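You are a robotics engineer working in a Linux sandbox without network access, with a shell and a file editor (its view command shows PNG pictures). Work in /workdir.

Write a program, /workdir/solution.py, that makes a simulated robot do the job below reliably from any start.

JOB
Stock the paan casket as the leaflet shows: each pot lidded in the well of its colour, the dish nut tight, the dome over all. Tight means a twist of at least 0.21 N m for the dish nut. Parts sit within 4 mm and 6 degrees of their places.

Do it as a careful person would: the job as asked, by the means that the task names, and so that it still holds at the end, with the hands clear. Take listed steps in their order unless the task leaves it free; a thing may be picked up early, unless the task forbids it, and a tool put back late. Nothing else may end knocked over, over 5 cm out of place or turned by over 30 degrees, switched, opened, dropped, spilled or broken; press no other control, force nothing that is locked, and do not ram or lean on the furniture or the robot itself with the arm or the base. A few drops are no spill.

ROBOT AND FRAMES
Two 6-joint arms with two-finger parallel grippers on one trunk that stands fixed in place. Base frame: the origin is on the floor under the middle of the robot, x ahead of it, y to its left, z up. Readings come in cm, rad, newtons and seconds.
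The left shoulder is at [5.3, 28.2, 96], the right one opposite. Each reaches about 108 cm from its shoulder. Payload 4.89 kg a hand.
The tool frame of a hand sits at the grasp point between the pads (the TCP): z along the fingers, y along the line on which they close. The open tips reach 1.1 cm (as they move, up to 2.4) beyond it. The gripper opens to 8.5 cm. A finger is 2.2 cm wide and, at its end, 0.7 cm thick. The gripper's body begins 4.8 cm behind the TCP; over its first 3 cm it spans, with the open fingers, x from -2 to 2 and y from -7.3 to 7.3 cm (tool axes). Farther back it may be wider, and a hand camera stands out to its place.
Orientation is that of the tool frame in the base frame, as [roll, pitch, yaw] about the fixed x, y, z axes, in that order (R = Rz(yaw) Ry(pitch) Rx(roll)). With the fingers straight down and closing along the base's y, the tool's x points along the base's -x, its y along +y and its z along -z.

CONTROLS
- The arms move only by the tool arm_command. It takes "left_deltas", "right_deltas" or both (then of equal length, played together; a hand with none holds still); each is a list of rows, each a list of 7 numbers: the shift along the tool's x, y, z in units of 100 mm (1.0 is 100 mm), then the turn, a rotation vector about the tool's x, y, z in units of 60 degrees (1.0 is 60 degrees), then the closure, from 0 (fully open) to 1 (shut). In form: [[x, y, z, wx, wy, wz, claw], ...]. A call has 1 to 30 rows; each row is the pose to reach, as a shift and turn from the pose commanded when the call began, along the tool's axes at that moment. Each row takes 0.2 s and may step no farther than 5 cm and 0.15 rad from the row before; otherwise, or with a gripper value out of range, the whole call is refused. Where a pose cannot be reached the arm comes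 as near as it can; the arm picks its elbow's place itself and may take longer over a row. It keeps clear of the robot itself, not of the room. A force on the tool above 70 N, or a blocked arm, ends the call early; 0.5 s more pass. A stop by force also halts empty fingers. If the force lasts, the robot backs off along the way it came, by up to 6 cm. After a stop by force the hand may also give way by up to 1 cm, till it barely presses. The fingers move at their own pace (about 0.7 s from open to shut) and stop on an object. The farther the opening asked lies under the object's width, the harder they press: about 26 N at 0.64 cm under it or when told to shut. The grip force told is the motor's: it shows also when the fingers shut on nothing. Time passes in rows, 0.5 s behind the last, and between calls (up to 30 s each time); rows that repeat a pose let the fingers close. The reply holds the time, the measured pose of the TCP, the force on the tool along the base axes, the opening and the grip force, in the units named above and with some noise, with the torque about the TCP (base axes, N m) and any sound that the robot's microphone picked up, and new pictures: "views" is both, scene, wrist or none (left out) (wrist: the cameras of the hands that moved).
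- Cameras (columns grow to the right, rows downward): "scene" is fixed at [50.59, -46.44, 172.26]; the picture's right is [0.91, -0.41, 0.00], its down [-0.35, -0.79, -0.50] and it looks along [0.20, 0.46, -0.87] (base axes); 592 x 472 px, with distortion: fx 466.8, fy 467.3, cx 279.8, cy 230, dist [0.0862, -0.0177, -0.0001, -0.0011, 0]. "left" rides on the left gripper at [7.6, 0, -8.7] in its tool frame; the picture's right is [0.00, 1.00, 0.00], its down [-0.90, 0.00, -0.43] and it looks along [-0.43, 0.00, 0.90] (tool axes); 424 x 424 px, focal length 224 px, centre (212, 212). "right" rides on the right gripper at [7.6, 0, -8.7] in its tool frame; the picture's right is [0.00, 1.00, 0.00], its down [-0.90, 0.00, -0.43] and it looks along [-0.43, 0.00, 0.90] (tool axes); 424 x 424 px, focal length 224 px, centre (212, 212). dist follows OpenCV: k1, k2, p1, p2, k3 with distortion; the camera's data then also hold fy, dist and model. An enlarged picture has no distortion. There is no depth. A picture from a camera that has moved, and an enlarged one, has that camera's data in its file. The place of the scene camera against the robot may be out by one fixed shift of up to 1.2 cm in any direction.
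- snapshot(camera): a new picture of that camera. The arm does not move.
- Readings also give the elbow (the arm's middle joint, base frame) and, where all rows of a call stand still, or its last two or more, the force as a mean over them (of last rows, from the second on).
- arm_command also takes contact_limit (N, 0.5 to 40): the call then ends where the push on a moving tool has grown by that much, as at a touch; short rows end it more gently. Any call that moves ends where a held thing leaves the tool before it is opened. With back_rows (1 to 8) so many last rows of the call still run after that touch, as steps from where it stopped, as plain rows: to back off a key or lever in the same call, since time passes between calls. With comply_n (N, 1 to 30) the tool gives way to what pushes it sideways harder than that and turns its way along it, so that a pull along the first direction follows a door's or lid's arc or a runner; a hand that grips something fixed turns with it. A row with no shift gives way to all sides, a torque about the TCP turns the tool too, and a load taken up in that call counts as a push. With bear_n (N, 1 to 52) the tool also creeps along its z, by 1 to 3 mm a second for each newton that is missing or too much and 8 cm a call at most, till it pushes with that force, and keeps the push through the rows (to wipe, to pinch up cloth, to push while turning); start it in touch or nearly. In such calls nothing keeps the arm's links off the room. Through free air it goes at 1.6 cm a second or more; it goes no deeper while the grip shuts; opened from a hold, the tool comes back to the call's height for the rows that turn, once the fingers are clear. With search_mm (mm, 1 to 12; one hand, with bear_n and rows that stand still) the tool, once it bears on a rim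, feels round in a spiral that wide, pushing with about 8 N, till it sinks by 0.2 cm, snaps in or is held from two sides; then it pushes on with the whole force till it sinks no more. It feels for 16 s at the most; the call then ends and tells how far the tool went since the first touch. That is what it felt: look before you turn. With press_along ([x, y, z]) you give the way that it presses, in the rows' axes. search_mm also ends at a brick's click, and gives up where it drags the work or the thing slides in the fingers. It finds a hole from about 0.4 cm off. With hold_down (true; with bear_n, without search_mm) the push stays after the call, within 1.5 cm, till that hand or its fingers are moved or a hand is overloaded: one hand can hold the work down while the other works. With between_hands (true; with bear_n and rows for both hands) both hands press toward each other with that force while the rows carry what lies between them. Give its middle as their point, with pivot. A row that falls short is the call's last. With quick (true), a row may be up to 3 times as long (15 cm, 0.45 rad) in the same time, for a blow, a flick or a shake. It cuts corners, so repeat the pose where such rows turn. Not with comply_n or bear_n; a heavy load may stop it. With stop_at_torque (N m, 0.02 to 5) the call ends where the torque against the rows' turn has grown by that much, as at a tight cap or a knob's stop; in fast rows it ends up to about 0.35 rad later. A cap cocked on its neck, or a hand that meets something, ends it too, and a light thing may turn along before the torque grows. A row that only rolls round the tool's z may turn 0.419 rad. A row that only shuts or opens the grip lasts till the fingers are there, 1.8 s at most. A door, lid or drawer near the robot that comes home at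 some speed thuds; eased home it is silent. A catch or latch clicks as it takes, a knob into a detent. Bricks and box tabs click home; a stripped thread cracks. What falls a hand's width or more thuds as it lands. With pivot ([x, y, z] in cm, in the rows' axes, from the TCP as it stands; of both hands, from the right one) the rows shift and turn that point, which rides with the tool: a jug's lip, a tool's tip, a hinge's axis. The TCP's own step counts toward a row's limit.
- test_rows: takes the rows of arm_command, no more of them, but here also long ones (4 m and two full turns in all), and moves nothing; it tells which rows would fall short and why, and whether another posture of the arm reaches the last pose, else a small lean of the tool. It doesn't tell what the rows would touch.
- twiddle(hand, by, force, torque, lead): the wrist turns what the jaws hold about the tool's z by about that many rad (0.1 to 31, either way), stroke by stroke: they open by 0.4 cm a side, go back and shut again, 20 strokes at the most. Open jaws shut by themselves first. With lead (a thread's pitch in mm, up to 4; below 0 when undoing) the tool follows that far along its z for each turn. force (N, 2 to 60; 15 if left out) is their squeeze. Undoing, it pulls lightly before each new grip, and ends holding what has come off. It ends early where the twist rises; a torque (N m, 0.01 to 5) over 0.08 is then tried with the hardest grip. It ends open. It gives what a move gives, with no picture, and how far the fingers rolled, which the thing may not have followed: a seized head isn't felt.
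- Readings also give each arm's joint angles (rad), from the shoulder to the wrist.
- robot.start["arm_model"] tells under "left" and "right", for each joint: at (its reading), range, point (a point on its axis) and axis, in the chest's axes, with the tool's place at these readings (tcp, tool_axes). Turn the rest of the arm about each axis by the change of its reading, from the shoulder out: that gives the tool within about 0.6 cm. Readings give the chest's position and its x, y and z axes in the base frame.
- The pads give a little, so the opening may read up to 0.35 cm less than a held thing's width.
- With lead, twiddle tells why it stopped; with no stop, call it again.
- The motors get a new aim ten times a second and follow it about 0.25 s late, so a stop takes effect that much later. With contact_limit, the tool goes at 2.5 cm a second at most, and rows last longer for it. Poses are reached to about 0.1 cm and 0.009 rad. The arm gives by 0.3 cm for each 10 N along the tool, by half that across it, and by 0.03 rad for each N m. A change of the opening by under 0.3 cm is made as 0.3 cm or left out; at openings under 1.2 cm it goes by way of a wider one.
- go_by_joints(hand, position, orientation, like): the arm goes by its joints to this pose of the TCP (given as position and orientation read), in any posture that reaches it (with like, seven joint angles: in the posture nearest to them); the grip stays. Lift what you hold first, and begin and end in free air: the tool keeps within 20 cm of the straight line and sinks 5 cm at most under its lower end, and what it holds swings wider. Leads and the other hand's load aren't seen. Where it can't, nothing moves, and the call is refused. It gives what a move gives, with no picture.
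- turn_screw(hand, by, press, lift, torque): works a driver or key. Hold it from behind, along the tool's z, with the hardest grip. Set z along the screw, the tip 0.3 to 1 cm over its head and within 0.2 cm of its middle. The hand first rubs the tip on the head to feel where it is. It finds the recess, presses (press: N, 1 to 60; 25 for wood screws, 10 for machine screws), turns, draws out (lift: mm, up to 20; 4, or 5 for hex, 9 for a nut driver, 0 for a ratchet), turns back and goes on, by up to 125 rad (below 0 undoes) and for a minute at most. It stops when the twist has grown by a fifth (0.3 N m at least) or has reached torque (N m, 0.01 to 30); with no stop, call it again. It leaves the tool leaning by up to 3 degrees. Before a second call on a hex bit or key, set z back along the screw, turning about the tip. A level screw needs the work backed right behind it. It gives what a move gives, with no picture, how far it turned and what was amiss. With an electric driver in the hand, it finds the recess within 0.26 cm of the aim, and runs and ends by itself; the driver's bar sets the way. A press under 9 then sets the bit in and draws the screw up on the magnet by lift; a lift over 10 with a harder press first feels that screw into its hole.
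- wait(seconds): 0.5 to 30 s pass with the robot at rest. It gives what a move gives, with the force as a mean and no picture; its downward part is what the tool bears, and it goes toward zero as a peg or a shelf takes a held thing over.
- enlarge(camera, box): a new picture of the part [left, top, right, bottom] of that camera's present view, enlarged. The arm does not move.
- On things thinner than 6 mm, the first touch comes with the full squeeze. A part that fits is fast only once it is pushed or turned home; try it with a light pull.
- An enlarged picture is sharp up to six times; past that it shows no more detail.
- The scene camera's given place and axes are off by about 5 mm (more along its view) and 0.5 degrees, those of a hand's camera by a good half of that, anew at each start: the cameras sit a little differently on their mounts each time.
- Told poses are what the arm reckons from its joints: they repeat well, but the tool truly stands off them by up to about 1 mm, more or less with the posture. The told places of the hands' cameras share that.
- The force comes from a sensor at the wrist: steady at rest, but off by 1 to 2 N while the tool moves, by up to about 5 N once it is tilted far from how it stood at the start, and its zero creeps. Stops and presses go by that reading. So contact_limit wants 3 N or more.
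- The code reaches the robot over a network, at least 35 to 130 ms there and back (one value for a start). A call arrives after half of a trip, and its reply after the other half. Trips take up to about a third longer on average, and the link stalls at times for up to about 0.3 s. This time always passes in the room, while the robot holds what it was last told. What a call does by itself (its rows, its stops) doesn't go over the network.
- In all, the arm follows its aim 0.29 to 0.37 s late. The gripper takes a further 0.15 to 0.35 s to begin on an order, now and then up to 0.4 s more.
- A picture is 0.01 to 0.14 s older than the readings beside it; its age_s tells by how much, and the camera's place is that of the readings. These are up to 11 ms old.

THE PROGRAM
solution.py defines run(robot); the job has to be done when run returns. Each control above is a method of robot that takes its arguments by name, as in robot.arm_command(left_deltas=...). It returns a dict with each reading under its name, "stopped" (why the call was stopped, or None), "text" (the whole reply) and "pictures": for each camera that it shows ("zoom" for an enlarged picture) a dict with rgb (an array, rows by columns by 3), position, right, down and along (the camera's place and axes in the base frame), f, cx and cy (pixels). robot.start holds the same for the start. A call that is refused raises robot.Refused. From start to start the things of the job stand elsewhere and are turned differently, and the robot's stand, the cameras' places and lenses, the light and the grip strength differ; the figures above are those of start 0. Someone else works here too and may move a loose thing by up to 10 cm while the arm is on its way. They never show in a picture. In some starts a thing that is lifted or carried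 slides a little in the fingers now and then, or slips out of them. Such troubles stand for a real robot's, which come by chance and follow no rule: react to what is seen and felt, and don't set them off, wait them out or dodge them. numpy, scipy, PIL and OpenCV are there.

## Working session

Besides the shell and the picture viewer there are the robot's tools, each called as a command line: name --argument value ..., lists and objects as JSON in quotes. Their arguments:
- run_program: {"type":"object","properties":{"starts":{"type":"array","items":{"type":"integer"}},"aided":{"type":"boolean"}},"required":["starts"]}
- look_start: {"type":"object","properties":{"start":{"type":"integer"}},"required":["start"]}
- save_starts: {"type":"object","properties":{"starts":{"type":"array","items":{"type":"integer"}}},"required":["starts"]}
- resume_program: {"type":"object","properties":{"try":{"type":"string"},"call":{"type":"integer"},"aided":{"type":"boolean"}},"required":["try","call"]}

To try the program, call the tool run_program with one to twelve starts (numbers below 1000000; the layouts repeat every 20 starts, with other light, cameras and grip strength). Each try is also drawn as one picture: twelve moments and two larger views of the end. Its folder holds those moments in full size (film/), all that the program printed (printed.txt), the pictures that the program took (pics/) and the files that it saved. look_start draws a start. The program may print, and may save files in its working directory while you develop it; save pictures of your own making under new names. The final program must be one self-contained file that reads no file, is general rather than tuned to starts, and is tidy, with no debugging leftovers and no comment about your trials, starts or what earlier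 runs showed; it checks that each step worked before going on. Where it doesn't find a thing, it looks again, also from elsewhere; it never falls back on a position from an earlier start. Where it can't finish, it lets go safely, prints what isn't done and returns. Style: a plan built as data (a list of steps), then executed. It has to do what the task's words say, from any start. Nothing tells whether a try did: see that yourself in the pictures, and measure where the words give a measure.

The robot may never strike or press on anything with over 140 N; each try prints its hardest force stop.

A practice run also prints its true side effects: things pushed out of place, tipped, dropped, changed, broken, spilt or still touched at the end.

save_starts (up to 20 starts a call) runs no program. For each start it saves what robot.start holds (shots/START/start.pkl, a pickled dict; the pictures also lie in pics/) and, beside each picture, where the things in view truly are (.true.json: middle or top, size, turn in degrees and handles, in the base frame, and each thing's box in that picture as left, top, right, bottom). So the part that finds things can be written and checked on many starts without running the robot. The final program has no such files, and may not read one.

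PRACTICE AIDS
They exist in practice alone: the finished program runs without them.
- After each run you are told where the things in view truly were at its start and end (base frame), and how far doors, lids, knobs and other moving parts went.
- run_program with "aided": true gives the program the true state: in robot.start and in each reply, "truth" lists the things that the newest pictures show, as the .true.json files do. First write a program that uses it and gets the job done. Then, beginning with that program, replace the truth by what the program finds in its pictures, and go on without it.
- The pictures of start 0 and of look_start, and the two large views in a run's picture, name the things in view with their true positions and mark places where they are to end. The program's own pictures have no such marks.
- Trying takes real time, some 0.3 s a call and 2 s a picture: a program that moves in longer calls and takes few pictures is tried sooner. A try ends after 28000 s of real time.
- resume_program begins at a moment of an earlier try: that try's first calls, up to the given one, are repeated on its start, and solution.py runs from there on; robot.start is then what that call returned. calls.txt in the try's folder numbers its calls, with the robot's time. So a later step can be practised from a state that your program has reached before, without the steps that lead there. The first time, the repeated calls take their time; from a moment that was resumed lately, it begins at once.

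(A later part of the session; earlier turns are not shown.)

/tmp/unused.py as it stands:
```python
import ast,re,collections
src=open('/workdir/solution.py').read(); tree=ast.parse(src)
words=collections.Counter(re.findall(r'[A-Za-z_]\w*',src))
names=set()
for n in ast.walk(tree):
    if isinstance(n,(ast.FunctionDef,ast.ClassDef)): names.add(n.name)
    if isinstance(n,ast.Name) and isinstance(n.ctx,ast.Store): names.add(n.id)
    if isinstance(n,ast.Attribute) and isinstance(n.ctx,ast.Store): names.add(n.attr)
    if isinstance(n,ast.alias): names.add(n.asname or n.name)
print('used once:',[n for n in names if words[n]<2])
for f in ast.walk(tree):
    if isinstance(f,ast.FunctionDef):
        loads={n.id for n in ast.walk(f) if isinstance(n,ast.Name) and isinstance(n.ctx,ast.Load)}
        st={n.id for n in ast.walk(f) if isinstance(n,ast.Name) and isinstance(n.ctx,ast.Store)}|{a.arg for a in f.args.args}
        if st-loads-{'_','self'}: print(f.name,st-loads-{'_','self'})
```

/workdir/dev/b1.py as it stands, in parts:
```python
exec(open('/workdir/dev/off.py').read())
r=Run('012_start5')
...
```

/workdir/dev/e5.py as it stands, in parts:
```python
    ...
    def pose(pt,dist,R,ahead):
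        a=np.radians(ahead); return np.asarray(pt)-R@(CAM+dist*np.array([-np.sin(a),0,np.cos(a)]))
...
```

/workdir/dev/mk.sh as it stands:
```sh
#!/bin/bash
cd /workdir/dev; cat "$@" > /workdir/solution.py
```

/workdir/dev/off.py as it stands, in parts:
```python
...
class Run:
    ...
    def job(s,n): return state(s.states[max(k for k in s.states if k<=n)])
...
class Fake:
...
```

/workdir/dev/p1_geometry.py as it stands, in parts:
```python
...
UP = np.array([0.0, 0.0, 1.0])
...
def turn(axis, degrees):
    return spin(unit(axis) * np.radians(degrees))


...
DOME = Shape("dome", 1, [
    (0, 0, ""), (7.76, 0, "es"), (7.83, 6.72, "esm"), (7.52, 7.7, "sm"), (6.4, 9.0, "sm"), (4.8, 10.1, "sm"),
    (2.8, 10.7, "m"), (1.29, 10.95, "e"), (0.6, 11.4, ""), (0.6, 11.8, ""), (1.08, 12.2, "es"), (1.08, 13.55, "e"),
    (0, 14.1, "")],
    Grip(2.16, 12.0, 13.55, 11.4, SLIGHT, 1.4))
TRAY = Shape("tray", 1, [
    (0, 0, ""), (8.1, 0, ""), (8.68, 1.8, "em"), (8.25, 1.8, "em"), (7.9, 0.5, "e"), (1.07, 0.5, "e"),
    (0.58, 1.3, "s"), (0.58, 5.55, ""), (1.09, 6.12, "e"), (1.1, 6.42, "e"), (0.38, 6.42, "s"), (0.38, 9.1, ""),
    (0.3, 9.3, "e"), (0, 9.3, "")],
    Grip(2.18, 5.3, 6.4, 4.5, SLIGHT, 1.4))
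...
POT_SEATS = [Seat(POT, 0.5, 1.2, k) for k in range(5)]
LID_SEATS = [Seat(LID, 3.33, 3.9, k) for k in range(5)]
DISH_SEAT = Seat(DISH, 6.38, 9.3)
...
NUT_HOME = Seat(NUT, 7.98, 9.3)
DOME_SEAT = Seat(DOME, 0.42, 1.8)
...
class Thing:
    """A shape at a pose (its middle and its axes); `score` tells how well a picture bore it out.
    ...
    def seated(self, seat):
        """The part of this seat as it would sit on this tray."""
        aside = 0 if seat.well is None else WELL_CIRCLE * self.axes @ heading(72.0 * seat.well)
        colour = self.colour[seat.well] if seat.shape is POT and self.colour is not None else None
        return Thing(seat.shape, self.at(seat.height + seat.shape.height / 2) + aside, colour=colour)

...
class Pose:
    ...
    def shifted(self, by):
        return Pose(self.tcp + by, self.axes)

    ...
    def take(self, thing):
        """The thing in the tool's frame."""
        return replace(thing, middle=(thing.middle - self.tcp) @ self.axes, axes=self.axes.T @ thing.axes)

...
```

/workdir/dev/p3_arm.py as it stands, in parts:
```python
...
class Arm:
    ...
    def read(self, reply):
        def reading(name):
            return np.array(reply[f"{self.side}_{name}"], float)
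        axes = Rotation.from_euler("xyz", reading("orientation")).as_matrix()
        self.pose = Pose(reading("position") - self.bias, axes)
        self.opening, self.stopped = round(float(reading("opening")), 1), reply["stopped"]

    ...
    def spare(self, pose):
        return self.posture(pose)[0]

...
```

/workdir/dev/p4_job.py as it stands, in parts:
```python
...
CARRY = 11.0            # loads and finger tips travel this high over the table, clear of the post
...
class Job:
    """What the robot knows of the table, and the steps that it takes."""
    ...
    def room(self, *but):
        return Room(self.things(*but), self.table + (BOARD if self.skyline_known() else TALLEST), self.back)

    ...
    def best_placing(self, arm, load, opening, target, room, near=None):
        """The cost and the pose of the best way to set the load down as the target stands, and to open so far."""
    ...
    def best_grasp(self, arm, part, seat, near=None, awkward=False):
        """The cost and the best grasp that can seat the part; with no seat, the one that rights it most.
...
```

```bash
cd /workdir/runs/034_start2015; grep "TROUBLE\|> pick\|> put_down\|> lay_aside\|> confirm\|twiddle\|thread_left\|SOUND" log.txt | cut -c1-200
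```

```text
 807.6 #373  > lay_aside [<nut [81.04 -4.92 77.53] t42 s0.64>]
 807.6 #373   > pick <dish [76.84 -9.11 83.35] t0 s0.00> {right ([76.84 -9.11 85.42] yaw15 lean0) w2.2 lean0 bite1.2} None
 851.7 #383   > put_down right
 888.6 #397  > lay_aside [<nut [81.04 -4.92 77.53] t42 s0.64>]
 888.6 #397   > pick <lid [81.56 -7.82 80.75] t0 s0.00> {right ([81.56 -7.82 83.22] yaw15 lean0) w1.3 lean0 bite1.0} None
 911.7 #407   > put_down right
 953.7 #421  > lay_aside [<nut [81.04 -4.92 77.53] t42 s0.64>]
 953.7 #421   > pick <pot [81.56 -7.82 78.37] t0 s0.00 c[-0.62 -0.63]> {right ([81.56 -7.82 81.53] yaw15 lean0) w4.0 lean0 bite0.8} None
 983.1 #431   > put_down right
1019.4 #445  > lay_aside [<nut [81.04 -4.92 77.53] t42 s0.64>]
1019.4 #445   > pick <lid [77.07 -4.23 80.75] t0 s0.00> {right ([77.07 -4.23 83.22] yaw48 lean0) w1.3 lean0 bite1.0} None
1043.2 #455   > put_down right
1081.3 #470  > lay_aside [<nut [81.04 -4.92 77.53] t42 s0.64>]
1081.3 #470   > pick <pot [77.07 -4.23 78.37] t0 s0.00 c[0.96 0.04]> {right ([77.26 -4.1  80.48] yaw33 lean10) w4.0 lean-10 bite1.8} None
1113.5 #481   > put_down right
1150.3 #496  > lay_aside [<nut [81.04 -4.92 77.53] t42 s0.64>]
1150.3 #496   > pick <nut [81.04 -4.92 77.53] t42 s0.64> {left ([80.55 -4.97 80.32] yaw-91 lean15) w2.8 lean-30 bite0.1} None
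1160.9 #500    TROUBLE the nut can't be taken as it lies
1186.0 #507  > lay_aside [<nut [81.04 -4.83 77.35] t38 s0.69>]
1186.0 #507   TROUBLE the nut can't be taken as it lies
1300.3 #530  > lay_aside [<nut [81.   -4.99 77.57] t40 s0.75>]
1300.3 #530   > pick <nut [81.   -4.99 77.57] t40 s0.75> {left ([80.51 -4.73 80.34] yaw-89 lean21) w2.8 lean-20 bite0.2} None
1333.3 #542   > put_down left
1369.0 #556  > pick <pot [ 63.96 -15.06  77.82] t0 s0.78 c[-0.21 -0.55]> {right ([ 63.96 -15.06  79.78] yaw13 lean0) w4.0 lean0 bite2.0} seat:pot0
1418.9 #578  > confirm right <pot [81.64 -7.89 78.29] t0 s0.69 c[-0.21 -0.55]> seat:pot0
1421.6 #581  > pick <pot [64.74 14.53 78.53] t0 s0.82 c[ 0.95 -0.15]> {left ([64.74 14.53 80.49] yaw-13 lean0) w4.0 lean0 bite2.0} seat:pot1
1473.4 #604  > confirm left <pot [77.21 -4.08 78.18] t0 s0.76 c[ 0.95 -0.15]> seat:pot1
1476.1 #607  > pick <lid [63.97 -3.21 77.33] t0 s0.72> {right ([63.97 -3.21 79.8 ] yaw23 lean0) w1.3 lean0 bite1.0} seat:lid1
1522.4 #629  > confirm right <lid [77.17 -4.23 80.59] t0 s0.60> seat:lid1
1525.5 #632  > pick <lid [76.75  8.11 78.02] t0 s0.76> {left ([76.41  8.21 80.64] yaw-16 lean10) w1.3 lean10 bite0.8} seat:lid0
1572.4 #654  > confirm left <lid [81.76 -7.71 80.52] t1 s0.60> seat:lid0
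1575.5 #657  > pick <dish [ 72.36 -26.98  77.69] t0 s0.82> {right ([ 72.36 -26.98  79.77] yaw1 lean0) w2.2 lean0 bite1.2} seat:dish
1625.4 #681  > confirm right <dish [76.9  -9.16 83.28] t0 s0.73> seat:dish
1627.5 #684  > pick <nut [71.56 16.73 77.48] t0 s0.79> {left ([71.56 16.73 79.37] yaw50 lean0) w2.8 lean0 bite1.1} seat:nut
1673.0 #705  > confirm left <nut [76.97 -9.03 85.35] t0 s0.75> seat:nut
1678.6 #711    = thread_left 0.68
1754.1 #716    . twiddle [[hand left] [by 25] [lead 1.25] [torque 0.30]] [76.86, -8.98, 86.81] F [-0.1, 0.8, 0.4] T [-0.12, -0.02, 0.0] o 4.11  ['fingers rolled: 18.326', 'strokes: 7']
1819.1 #717    . twiddle [[hand left] [by 24.04] [lead 1.25] [torque 0.30]] [76.89, -9.0, 86.53] F [-0.1, 1.3, 0.6] T [-0.2, -0.02, 0.0] o 4.11  ['fingers rolled: 15.708', 'strokes: 6']
1863.2 #718    . twiddle [[hand left] [by 8.33] [lead 1.25] [torque 0.30]] [76.92, -9.04, 86.46] F [0.3, 0.9, 0.3] T [-0.16, 0.03, -0.01] o 4.08 the twist at the wrist rose to the torque asked for ['f
1868.8 #723    = thread_left -0.09
1868.8 #723  > pick <dome [74.23 30.91 83.91] t0 s0.70> {left ([73.99 30.9  90.97] yaw2 lean10) w2.2 lean10 bite1.8} seat:dome
1910.5 #743  > confirm left <dome [76.83 -9.   83.58] t0 s0.57> seat:dome
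```

View /workdir/runs/034_start2015/film.png

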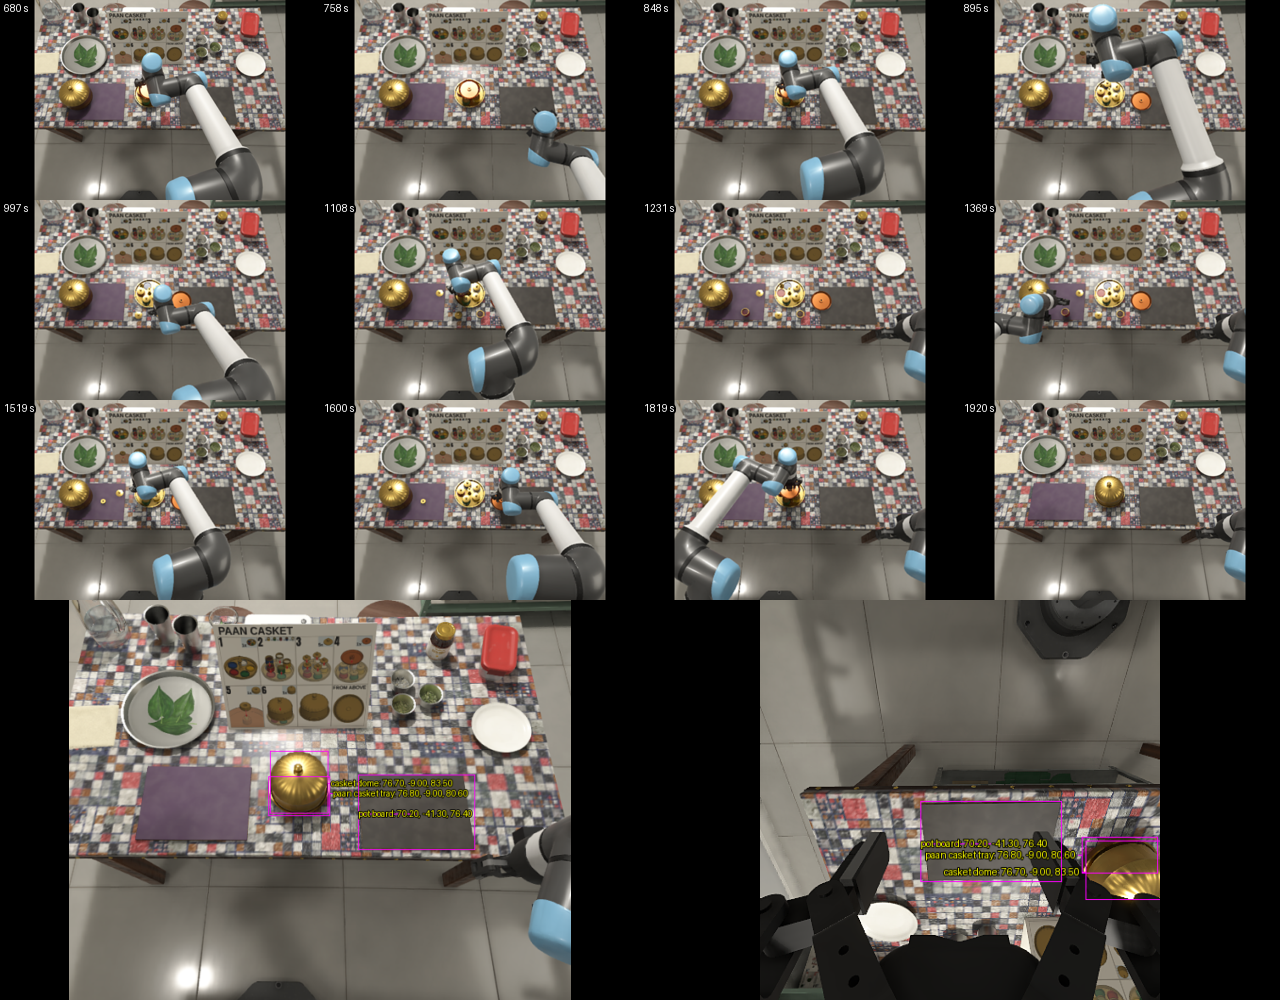

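```bash
cd /workdir/dev; ./mk.sh p1_geometry.py p2_vision.py p3_arm.py p4_job.py; awk 'length>120' ../solution.py; ./py /tmp/unused.py; cp ../solution.py old/final_candidate3.py; diff old/final_candidate2.py ../solution.py
```

```text
used once: []
1077a1078
> NOOKS = ((6.5, 1.5, 36), (5.5, 3.0, 0))         # radius, height and bearing of looks between the wells and at them
1213c1214,1217
<         """Looks closely at what may be a part; gives what it is, or nothing. An odd find has to show twice."""
---
>         """Looks closely at what may be a part; gives what it is, or nothing.
> 
>         An odd find has to show twice, unless it is hidden from the other sides.
>         """
1216,1218c1220,1222
<             last, blanks = None, 0
<             for pose in itertools.islice(self.vantages(arm, guess), 4):
<                 self.travel(arm, pose, OPEN)
---
>             last, blanks, poses = None, 0, list(itertools.islice(self.vantages(arm, guess), 4))
>             while poses:
>                 self.travel(arm, poses.pop(0), OPEN)
1231c1235,1237
<                 if (plain or again) and (thing.shape is not POT or last.colour is not None):
---
>                 poses = [pose for pose in poses if arm.sight(pose, self.blockers(arm, pose, guess)).share(last) > 0.45]
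>                 sure = plain or again or not poses and thing.score > 0.55
>                 if sure and (thing.shape is not POT or last.colour is not None):
1380,1381c1386,1388
<         for yaw in range(0, 360, 36) if self.reference else ():
<             yield [Thing(self.lacking()[0], self.tray.at(3) + 5.5 * heading(yaw))]
---
>         for (radius, height, first), fifth in itertools.product(NOOKS, range(5)) if self.reference else ():
>             aside = radius * self.tray.axes @ heading(first + 72 * fifth)
>             yield [Thing(self.lacking()[0], self.tray.at(height) + aside)]
1588c1595,1602
<         """Sets the load into its seat and lets go only once it is seen there; gives the part as it was left."""
---
>         """Sets the load into its seat and lets go only once it is seen there; gives the part as it was left.
> 
>         A nut that rests at the height of the thread is let go at once: it may have caught, and would lift the tray.
>         """
>         def within(aside):
>             off = arm.pose.carry(arm.load).middle - self.tray.seated(seat).middle
>             return norm(flat(off)) < aside and abs(off[2]) < 0.35
> 
1592,1595c1606,1607
<             if self.look_at_tray(arm, 0.6, 0.35):
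<                 off = arm.pose.carry(arm.load).middle - self.tray.seated(seat).middle
<                 if norm(flat(off)) < 0.35 and abs(off[2]) < 0.35:
<                     return self.let_go(arm, RELEASE)
---
>             if seat.shape is NUT and within(0.8) or self.look_at_tray(arm, 0.6, 0.35) and within(0.35):
>                 return self.let_go(arm, RELEASE)
```

run_program --starts '[4000,4001,4002,4003,4004,4005,4006,4007,4008,4009]'

```text
start 4000: the program ran to its end; ended at 1035 s after 417 calls; force stops 0; side effects: none; picture: runs/035_start4000/film.png
truly, at the start (base frame, cm): paan casket tray middle [86.5, 9.2, 80.6], turned 96.0 degrees; white pot middle [69.9, -15.7, 78.5], turned -97.0 degrees; pot lid middle [67.6, 38.9, 78.0], turned -81.0 degrees; blue pot middle [68.7, -34.4, 78.5], turned -3.0 degrees; pot lid middle [77.8, 24.2, 77.7], turned -139.0 degrees; red pot middle [75.7, -22.7, 78.5], turned -155.0 degrees; pot lid middle [75.3, 33.8, 78.0], turned 73.0 degrees; green pot middle [82.7, -7.0, 78.5], turned -91.0 degrees; pot lid middle [86.3, 24.8, 77.8], turned -178.0 degrees; yellow pot middle [70.0, -27.1, 78.5], turned -82.0 degrees; pot lid middle [85.4, 40.0, 78.0], turned 91.0 degrees; leaf dish middle [88.1, -20.5, 77.5], turned 167.0 degrees; casket dome middle [76.5, 55.0, 83.8], turned -109.0 degrees; dish nut middle [81.9, -36.0, 77.5], turned 143.0 degrees; pot board middle [76.9, -22.4, 76.4], turned -82.0 degrees; dome board middle [78.4, 40.3, 76.4], turned -87.0 degrees
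truly, at the end (base frame, cm): paan casket tray middle [83.0, 9.3, 80.6], turned 82.0 degrees; white pot middle [78.1, 9.9, 78.2], turned -101.0 degrees; pot lid middle [82.1, 14.1, 80.5], turned -125.0 degrees; pot lid middle [78.0, 9.9, 80.5], turned -88.0 degrees; pot lid middle [87.3, 11.6, 80.5], turned 52.0 degrees; green pot middle [87.3, 11.6, 78.2], turned -93.0 degrees; yellow pot middle [82.0, 14.1, 78.2], turned 6.0 degrees; leaf dish middle [82.9, 9.3, 83.2], turned 153.0 degrees; casket dome middle [83.0, 9.2, 83.5], turned -145.0 degrees; dish nut middle [83.0, 9.3, 84.7], turned 159.0 degrees
the casket is stocked and closed

start 4001: the program ran to its end; ended at 1127 s after 444 calls; force stops 0; side effects: none; picture: runs/035_start4001/film.png
truly, at the start (base frame, cm): paan casket tray middle [86.9, 5.9, 80.6], turned -15.0 degrees; white pot middle [88.4, -36.8, 78.5], turned -104.0 degrees; pot lid middle [65.2, 40.9, 77.8], turned -108.0 degrees; blue pot middle [66.8, -38.9, 78.2], turned -119.0 degrees; pot lid middle [71.4, 20.8, 77.8], turned -145.0 degrees; red pot middle [73.6, -10.7, 78.2], turned -60.0 degrees; pot lid middle [77.6, 30.3, 78.0], turned -87.0 degrees; green pot middle [84.2, -16.8, 78.5], turned -2.0 degrees; pot lid middle [88.4, 25.6, 78.0], turned -87.0 degrees; yellow pot middle [67.9, -20.9, 78.3], turned 166.0 degrees; pot lid middle [85.0, 31.7, 78.0], turned -87.0 degrees; leaf dish middle [83.8, -27.1, 77.6], turned -92.0 degrees; casket dome middle [82.8, 51.6, 83.6], turned 5.0 degrees; dish nut middle [86.0, -10.2, 77.3], turned -2.0 degrees; dome board middle [77.2, 36.8, 76.4], turned -87.0 degrees; pot board middle [79.5, -27.0, 76.4], turned -92.0 degrees
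truly, at the end (base frame, cm): paan casket tray middle [83.4, 4.7, 80.6], turned -25.0 degrees; white pot middle [85.5, 9.2, 78.2], turned -48.0 degrees; pot lid middle [79.1, 2.3, 80.5], turned -130.0 degrees; blue pot middle [79.8, 8.0, 78.2], turned -146.0 degrees; red pot middle [79.1, 2.3, 78.2], turned -120.0 degrees; pot lid middle [85.5, 9.2, 80.5], turned -159.0 degrees; pot lid middle [79.8, 8.1, 80.5], turned -117.0 degrees; leaf dish middle [83.3, 4.7, 83.2], turned -68.0 degrees; casket dome middle [83.3, 4.7, 83.5], turned -28.0 degrees; dish nut middle [83.4, 4.7, 84.7], turned -61.0 degrees
put each pot into the well of its colour: the fingers didn't close on a part 4.05 cm wide
the casket is stocked and closed

start 4002: the program ran to its end; ended at 1012 s after 420 calls; force stops 0; side effects: none; picture: runs/035_start4002/film.png
truly, at the start (base frame, cm): paan casket tray middle [79.3, 6.3, 80.6], turned -87.0 degrees; white pot middle [66.8, -11.3, 78.5], turned 135.0 degrees; pot lid middle [68.8, 19.4, 77.7], turned 172.0 degrees; blue pot middle [70.7, -35.2, 78.5], turned 146.0 degrees; pot lid middle [88.1, 35.5, 78.0], turned -156.0 degrees; red pot middle [74.5, -9.1, 78.5], turned 12.0 degrees; pot lid middle [80.4, 28.6, 78.0], turned -88.0 degrees; green pot middle [88.6, -11.9, 78.2], turned 33.0 degrees; pot lid middle [87.5, 21.3, 78.0], turned 4.0 degrees; yellow pot middle [67.1, -18.9, 78.5], turned 36.0 degrees; pot lid middle [68.5, 29.0, 77.8], turned 78.0 degrees; leaf dish middle [83.7, -28.0, 77.6], turned -93.0 degrees; casket dome middle [76.8, 50.9, 83.8], turned -72.0 degrees; dish nut middle [85.5, -37.9, 77.5], turned -64.0 degrees; pot board middle [76.0, -23.8, 76.4], turned -93.0 degrees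; dome board middle [80.2, 35.1, 76.4], turned -88.0 degrees
truly, at the end (base frame, cm): paan casket tray middle [79.2, 6.3, 80.6], turned -93.0 degrees; blue pot middle [80.8, 10.8, 78.2], turned -138.0 degrees; red pot middle [75.3, 9.4, 78.2], turned -30.0 degrees; pot lid middle [80.8, 10.8, 80.5], turned -64.0 degrees; green pot middle [75.0, 3.6, 78.2], turned 67.0 degrees; pot lid middle [75.2, 9.4, 80.5], turned -15.0 degrees; pot lid middle [75.0, 3.5, 80.5], turned 64.0 degrees; leaf dish middle [79.1, 6.3, 83.2], turned -75.0 degrees; casket dome middle [79.2, 6.2, 83.5], turned -106.0 degrees; dish nut middle [79.2, 6.3, 84.7], turned -52.0 degrees
put each pot into the well of its colour: the lift was stopped (stopped in row 12 (right hand): the held thing left the tool; the commanded pose is now the measured one)
the casket is stocked and closed

start 4003: the program ran to its end; ended at 1097 s after 444 calls; force stops 0; side effects: none; picture: runs/035_start4003/film.png
truly, at the start (base frame, cm): paan casket tray middle [90.0, 12.3, 80.6], turned -179.0 degrees; white pot middle [92.3, -4.6, 78.3], turned -139.0 degrees; pot lid middle [70.1, 37.6, 77.8], turned 67.0 degrees; blue pot middle [75.3, -32.6, 78.3], turned 152.0 degrees; pot lid middle [73.0, 25.9, 78.0], turned 131.0 degrees; red pot middle [76.3, -12.4, 78.5], turned -93.0 degrees; pot lid middle [92.1, 31.5, 78.0], turned 7.0 degrees; green pot middle [84.6, -10.1, 78.5], turned -84.0 degrees; pot lid middle [82.7, 40.0, 78.0], turned 19.0 degrees; yellow pot middle [79.8, -18.0, 78.5], turned -160.0 degrees; pot lid middle [94.3, 45.4, 77.7], turned -29.0 degrees; leaf dish middle [90.3, -20.7, 77.6], turned -84.0 degrees; casket dome middle [78.6, 53.3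, 83.8], turned -173.0 degrees; dish nut middle [86.9, -33.6, 77.5], turned 161.0 degrees
truly, at the end (base frame, cm): paan casket tray middle [86.2, 12.2, 80.6], turned 161.0 degrees; pot lid middle [81.3, 12.3, 80.5], turned 33.0 degrees; pot lid middle [84.7, 16.9, 80.5], turned 105.0 degrees; red pot middle [90.2, 15.0, 78.2], turned -85.0 degrees; pot lid middle [90.2, 15.0, 80.5], turned -5.0 degrees; green pot middle [84.7, 16.9, 78.2], turned 148.0 degrees; yellow pot middle [81.3, 12.3, 78.2], turned -139.0 degrees; leaf dish middle [86.3, 12.1, 83.2], turned -62.0 degrees; casket dome middle [86.3, 12.1, 83.5], turned 157.0 degrees; dish nut middle [86.2, 12.2, 84.7], turned 161.0 degrees
put each pot into the well of its colour: the fingers didn't close on a part 4.05 cm wide
the casket is stocked and closed

start 4004: the program ran to its end; ended at 1184 s after 475 calls; force stops 0; side effects: none; picture: runs/035_start4004/film.png
truly, at the start (base frame, cm): paan casket tray middle [82.3, -1.1, 80.6], turned -21.0 degrees; white pot middle [70.7, -37.7, 78.5], turned 78.0 degrees; pot lid middle [69.4, 45.0, 78.0], turned 7.0 degrees; blue pot middle [78.1, -18.3, 78.5], turned 63.0 degrees; pot lid middle [67.3, 20.1, 78.0], turned -13.0 degrees; red pot middle [71.7, -21.3, 78.5], turned 96.0 degrees; pot lid middle [77.2, 25.6, 78.0], turned -88.0 degrees; green pot middle [85.1, -39.6, 78.5], turned -172.0 degrees; pot lid middle [82.8, 16.2, 77.7], turned 85.0 degrees; yellow pot middle [66.9, -44.8, 78.3], turned -146.0 degrees; pot lid middle [84.7, 26.9, 78.0], turned -88.0 degrees; leaf dish middle [81.4, -30.8, 77.6], turned -84.0 degrees; casket dome middle [81.2, 38.0, 83.8], turned -87.0 degrees; dish nut middle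 [80.3, -42.2, 77.5], turned -170.0 degrees; dome board middle [77.0, 32.1, 76.4], turned -88.0 degrees; pot board middle [77.2, -31.3, 76.4], turned -84.0 degrees
truly, at the end (base frame, cm): paan casket tray middle [82.2, -1.1, 80.6], turned -21.0 degrees; white pot middle [84.0, 3.5, 78.2], turned 140.0 degrees; pot lid middle [84.0, 3.5, 80.5], turned -59.0 degrees; blue pot middle [78.4, 2.0, 78.2], turned 1.0 degrees; pot lid middle [78.4, 1.9, 80.5], turned -29.0 degrees; red pot middle [78.0, -3.8, 78.2], turned 108.0 degrees; pot lid middle [78.1, -3.7, 80.5], turned 172.0 degrees; leaf dish middle [82.2, -1.1, 83.2], turned -63.0 degrees; casket dome middle [82.3, -1.0, 83.5], turned -116.0 degrees; dish nut middle [82.2, -1.1, 84.7], turned -175.0 degrees
put each pot into the well of its colour: the right arm fell short of its goal (stopped in row 13 (right hand): the held thing left the tool; the commanded pose is now the measured one)
put a lid on each pot: the lift was stopped (stopped in row 12 (left hand): the held thing left the tool; the commanded pose is now the measured one)
screw the nut on tight: the lift was stopped (stopped in row 12 (right hand): the held thing left the tool; the commanded pose is now the measured one)
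the casket is stocked and closed

start 4005: the program ran to its end; ended at 1239 s after 492 calls; force stops 0; side effects: none; picture: runs/035_start4005/film.png
truly, at the start (base frame, cm): paan casket tray middle [87.4, -3.6, 80.6], turned 3.0 degrees; white pot middle [76.5, -24.4, 78.5], turned -161.0 degrees; pot lid middle [71.0, 21.5, 78.0], turned -94.0 degrees; blue pot middle [68.4, -25.8, 78.5], turned 53.0 degrees; pot lid middle [73.5, 14.8, 78.0], turned -94.0 degrees; red pot middle [84.7, -20.1, 78.5], turned 55.0 degrees; pot lid middle [88.6, 31.5, 78.0], turned 9.0 degrees; green pot middle [85.4, -47.1, 78.5], turned 33.0 degrees; pot lid middle [66.0, 11.5, 77.7], turned -1.0 degrees; yellow pot middle [72.1, -36.5, 78.5], turned 147.0 degrees; pot lid middle [79.0, 13.2, 78.0], turned 83.0 degrees; leaf dish middle [87.5, -33.2, 77.6], turned 89.0 degrees; casket dome middle [73.3, 35.6, 83.8], turned 148.0 degrees; dish nut middle [76.5, -44.3, 77.5], turned -162.0 degrees; dome board middle [78.8, 26.4, 76.4], turned -94.0 degrees; pot board middle [78.6, -34.5, 76.4], turned -93.0 degrees
truly, at the end (base frame, cm): paan casket tray middle [84.8, -3.8, 80.6], turned 3.0 degrees; white pot middle [84.6, 1.2, 78.2], turned -87.0 degrees; pot lid middle [82.0, -7.9, 80.5], turned -136.0 degrees; blue pot middle [80.1, -2.5, 78.2], turned 49.0 degrees; pot lid middle [84.5, 1.1, 80.5], turned -125.0 degrees; red pot middle [82.0, -7.9, 78.2], turned 120.0 degrees; pot lid middle [80.1, -2.5, 80.5], turned 79.0 degrees; leaf dish middle [84.7, -3.7, 83.2], turned 124.0 degrees; casket dome middle [84.8, -3.8, 83.5], turned 112.0 degrees; dish nut middle [84.8, -3.8, 84.7], turned -155.0 degrees
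screw the nut on tight: the fingers didn't close on a part 2.8 cm wide
put the dome over all: the dome can't be set down as it is held
put the dome over all: the dome can't be set down as it is held
the casket is stocked and closed

start 4006: the program ran to its end; ended at 1343 s after 512 calls; force stops 0; side effects: none; picture: runs/035_start4006/film.png
truly, at the start (base frame, cm): paan casket tray middle [77.2, -6.1, 80.6], turned -155.0 degrees; white pot middle [71.9, -25.7, 78.5], turned 172.0 degrees; pot lid middle [60.3, 22.7, 77.7], turned 38.0 degrees; blue pot middle [64.1, -42.2, 78.5], turned -83.0 degrees; pot lid middle [69.3, 12.7, 78.0], turned -171.0 degrees; red pot middle [82.5, -24.0, 78.5], turned -47.0 degrees; pot lid middle [78.9, 21.7, 78.0], turned -135.0 degrees; green pot middle [64.1, -22.6, 78.5], turned -52.0 degrees; pot lid middle [77.1, 13.1, 78.0], turned 81.0 degrees; yellow pot middle [73.7, -46.9, 78.5], turned -86.0 degrees; pot lid middle [84.5, 34.2, 77.8], turned 34.0 degrees; leaf dish middle [78.1, -36.4, 77.6], turned -94.0 degrees; casket dome middle [68.0, 40.5, 83.7], turned -180.0 degrees; dish nut middle [83.6, -50.1, 77.5], turned 131.0 degrees; dome board middle [72.5, 26.8, 76.4], turned -92.0 degrees; pot board middle [73.8, -36.1, 76.4], turned -94.0 degrees
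truly, at the end (base frame, cm): paan casket tray middle [77.1, -6.0, 80.6], turned -160.0 degrees; pot lid middle [73.2, -9.1, 80.5], turned 31.0 degrees; pot lid middle [78.5, -1.2, 80.5], turned 142.0 degrees; red pot middle [78.5, -1.2, 78.2], turned 24.0 degrees; pot lid middle [72.9, -3.3, 80.5], turned -164.0 degrees; green pot middle [73.0, -3.3, 78.2], turned -107.0 degrees; yellow pot middle [73.2, -9.1, 78.2], turned -47.0 degrees; leaf dish middle [77.1, -6.0, 83.2], turned -76.0 degrees; casket dome middle [77.0, -6.1, 83.5], turned 149.0 degrees; dish nut middle [77.1, -6.0, 84.7], turned -128.0 degrees; pot board middle [73.8, -36.1, 76.4], turned -94.0 degrees
screw the nut on tight: the right arm fell short of its goal (stopped in row 15 (right hand): the held thing left the tool; the commanded pose is now the measured one)
put the dome over all: the lift was stopped (stopped in row 8 (left hand): the held thing left the tool; the commanded pose is now the measured one)
the casket is stocked and closed

start 4007: the program ran to its end; ended at 1459 s after 556 calls; force stops 0; side effects: none; picture: runs/035_start4007/film.png
truly, at the start (base frame, cm): paan casket tray middle [92.5, 3.8, 80.6], turned 4.0 degrees; white pot middle [69.8, -31.8, 78.2], turned -77.0 degrees; pot lid middle [76.5, 46.1, 78.0], turned -14.0 degrees; blue pot middle [92.9, -36.0, 78.5], turned -116.0 degrees; pot lid middle [71.5, 32.3, 77.8], turned -65.0 degrees; red pot middle [90.2, -9.2, 78.3], turned -105.0 degrees; pot lid middle [84.8, 24.2, 78.0], turned -164.0 degrees; green pot middle [77.0, -13.5, 78.5], turned 117.0 degrees; pot lid middle [93.3, 26.5, 78.0], turned 34.0 degrees; yellow pot middle [76.4, -30.5, 78.5], turned 87.0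 degrees; pot lid middle [87.1, 36.8, 78.0], turned -136.0 degrees; leaf dish middle [86.3, -25.0, 77.6], turned -90.0 degrees; casket dome middle [89.2, 50.1, 83.8], turned 92.0 degrees; dish nut middle [83.7, -33.8, 77.5], turned 89.0 degrees
truly, at the end (base frame, cm): paan casket tray middle [88.9, 4.2, 80.6], turned -15.0 degrees; white pot middle [90.2, 8.9, 78.2], turned 164.0 degrees; pot lid middle [90.2, 9.0, 80.5], turned -88.0 degrees; blue pot middle [84.8, 6.9, 78.2], turned -128.0 degrees; pot lid middle [85.0, 1.1, 80.5], turned -65.0 degrees; red pot middle [85.0, 1.1, 78.2], turned -145.0 degrees; pot lid middle [84.8, 6.9, 80.5], turned 139.0 degrees; leaf dish middle [88.8, 4.2, 83.2], turned -88.0 degrees; casket dome middle [88.8, 4.2, 83.5], turned 48.0 degrees; dish nut middle [88.9, 4.2, 84.7], turned 92.0 degrees
put each pot into the well of its colour: the tray isn't where it was
put each pot into the well of its colour: the lift was stopped (stopped in row 13 (right hand): the held thing left the tool; the commanded pose is now the measured one)
put each pot into the well of its colour: the right arm fell short of its goal (stopped in row 17 (right hand): the held thing left the tool; the commanded pose is now the measured one)
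put each pot into the well of its colour: the pot can't be set down as it is held
the casket is stocked and closed

start 4008: the program ran to its end; ended at 1129 s after 434 calls; force stops 0; side effects: none; picture: runs/035_start4008/film.png
truly, at the start (base frame, cm): paan casket tray middle [82.3, -11.7, 80.6], turned -107.0 degrees; white pot middle [87.9, -56.4, 78.3], turned 123.0 degrees; pot lid middle [68.9, 15.4, 78.0], turned -94.0 degrees; blue pot middle [74.3, -55.9, 78.5], turned -141.0 degrees; pot lid middle [68.4, 6.6, 78.0], turned 47.0 degrees; red pot middle [66.0, -38.9, 78.3], turned 121.0 degrees; pot lid middle [75.1, 16.4, 78.0], turned -80.0 degrees; green pot middle [85.8, -29.4, 78.5], turned -110.0 degrees; pot lid middle [85.9, 5.2, 78.0], turned 174.0 degrees; yellow pot middle [70.8, -45.2, 78.5], turned -87.0 degrees; pot lid middle [83.9, 14.5, 78.0], turned -94.0 degrees; leaf dish middle [88.1, -42.7, 77.6], turned -78.0 degrees; casket dome middle [81.8, 36.8, 83.7], turned 105.0 degrees; dish nut middle [82.0, -54.5, 77.5], turned 26.0 degrees; dome board middle [76.8, 20.4, 76.4], turned -94.0 degrees
truly, at the end (base frame, cm): paan casket tray middle [79.7, -11.4, 80.6], turned -117.0 degrees; pot lid middle [77.5, -7.0, 80.5], turned -116.0 degrees; blue pot middle [83.1, -8.0, 78.2], turned -88.0 degrees; pot lid middle [83.1, -8.0, 80.5], turned -10.0 degrees; red pot middle [77.5, -7.0, 78.2], turned -123.0 degrees; pot lid middle [74.9, -12.1, 80.5], turned -106.0 degrees; green pot middle [74.8, -12.2, 78.2], turned -114.0 degrees; leaf dish middle [79.6, -11.4, 83.2], turned -66.0 degrees; casket dome middle [79.7, -11.4, 83.5], turned 67.0 degrees; dish nut middle [79.7, -11.4, 84.7], turned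 39.0 degrees; pot board middle [78.0, -41.1, 76.4], turned -87.0 degrees
put each pot into the well of its colour: the fingers met something on their way
the casket is stocked and closed

start 4009: the program ran to its end; ended at 1108 s after 442 calls; force stops 0; side effects: none; picture: runs/035_start4009/film.png
truly, at the start (base frame, cm): paan casket tray middle [88.1, 1.8, 80.6], turned 17.0 degrees; white pot middle [73.0, -25.0, 78.5], turned -172.0 degrees; pot lid middle [69.2, 26.6, 78.0], turned -93.0 degrees; blue pot middle [79.0, -44.9, 78.5], turned 111.0 degrees; pot lid middle [70.5, 16.2, 77.8], turned 21.0 degrees; red pot middle [87.0, -20.1, 78.5], turned 123.0 degrees; pot lid middle [76.6, 25.2, 78.0], turned -93.0 degrees; green pot middle [78.4, -18.7, 78.5], turned 104.0 degrees; pot lid middle [80.8, 19.5, 78.0], turned -93.0 degrees; yellow pot middle [68.8, -17.2, 78.3], turned -20.0 degrees; pot lid middle [85.2, 28.0, 78.0], turned -48.0 degrees; leaf dish middle [84.2, -30.9, 77.6], turned -82.0 degrees; casket dome middle [71.5, 46.2, 83.6], turned -41.0 degrees; dish nut middle [72.4, -36.9, 77.5], turned 20.0 degrees; pot board middle [79.9, -31.5, 76.4], turned -82.0 degrees; dome board middle [77.0, 31.7, 76.4], turned -93.0 degrees
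truly, at the end (base frame, cm): paan casket tray middle [83.9, 1.4, 80.6], turned 4.0 degrees; white pot middle [83.5, 6.3, 78.2], turned -95.0 degrees; pot lid middle [83.5, 6.3, 80.5], turned -132.0 degrees; blue pot middle [79.1, 2.5, 78.2], turned 125.0 degrees; pot lid middle [81.4, -2.8, 80.5], turned 41.0 degrees; red pot middle [81.4, -2.8, 78.2], turned -170.0 degrees; pot lid middle [79.1, 2.5, 80.5], turned -115.0 degrees; yellow pot middle [88.4, 3.3, 78.2], turned -98.0 degrees; leaf dish middle [83.8, 1.4, 83.2], turned -75.0 degrees; casket dome middle [83.9, 1.4, 83.5], turned -74.0 degrees; dish nut middle [83.9, 1.4, 84.7], turned 20.0 degrees
put the leaf dish onto the post: the fingers didn't close on a part 2.16 cm wide
the casket is stocked and closed
```

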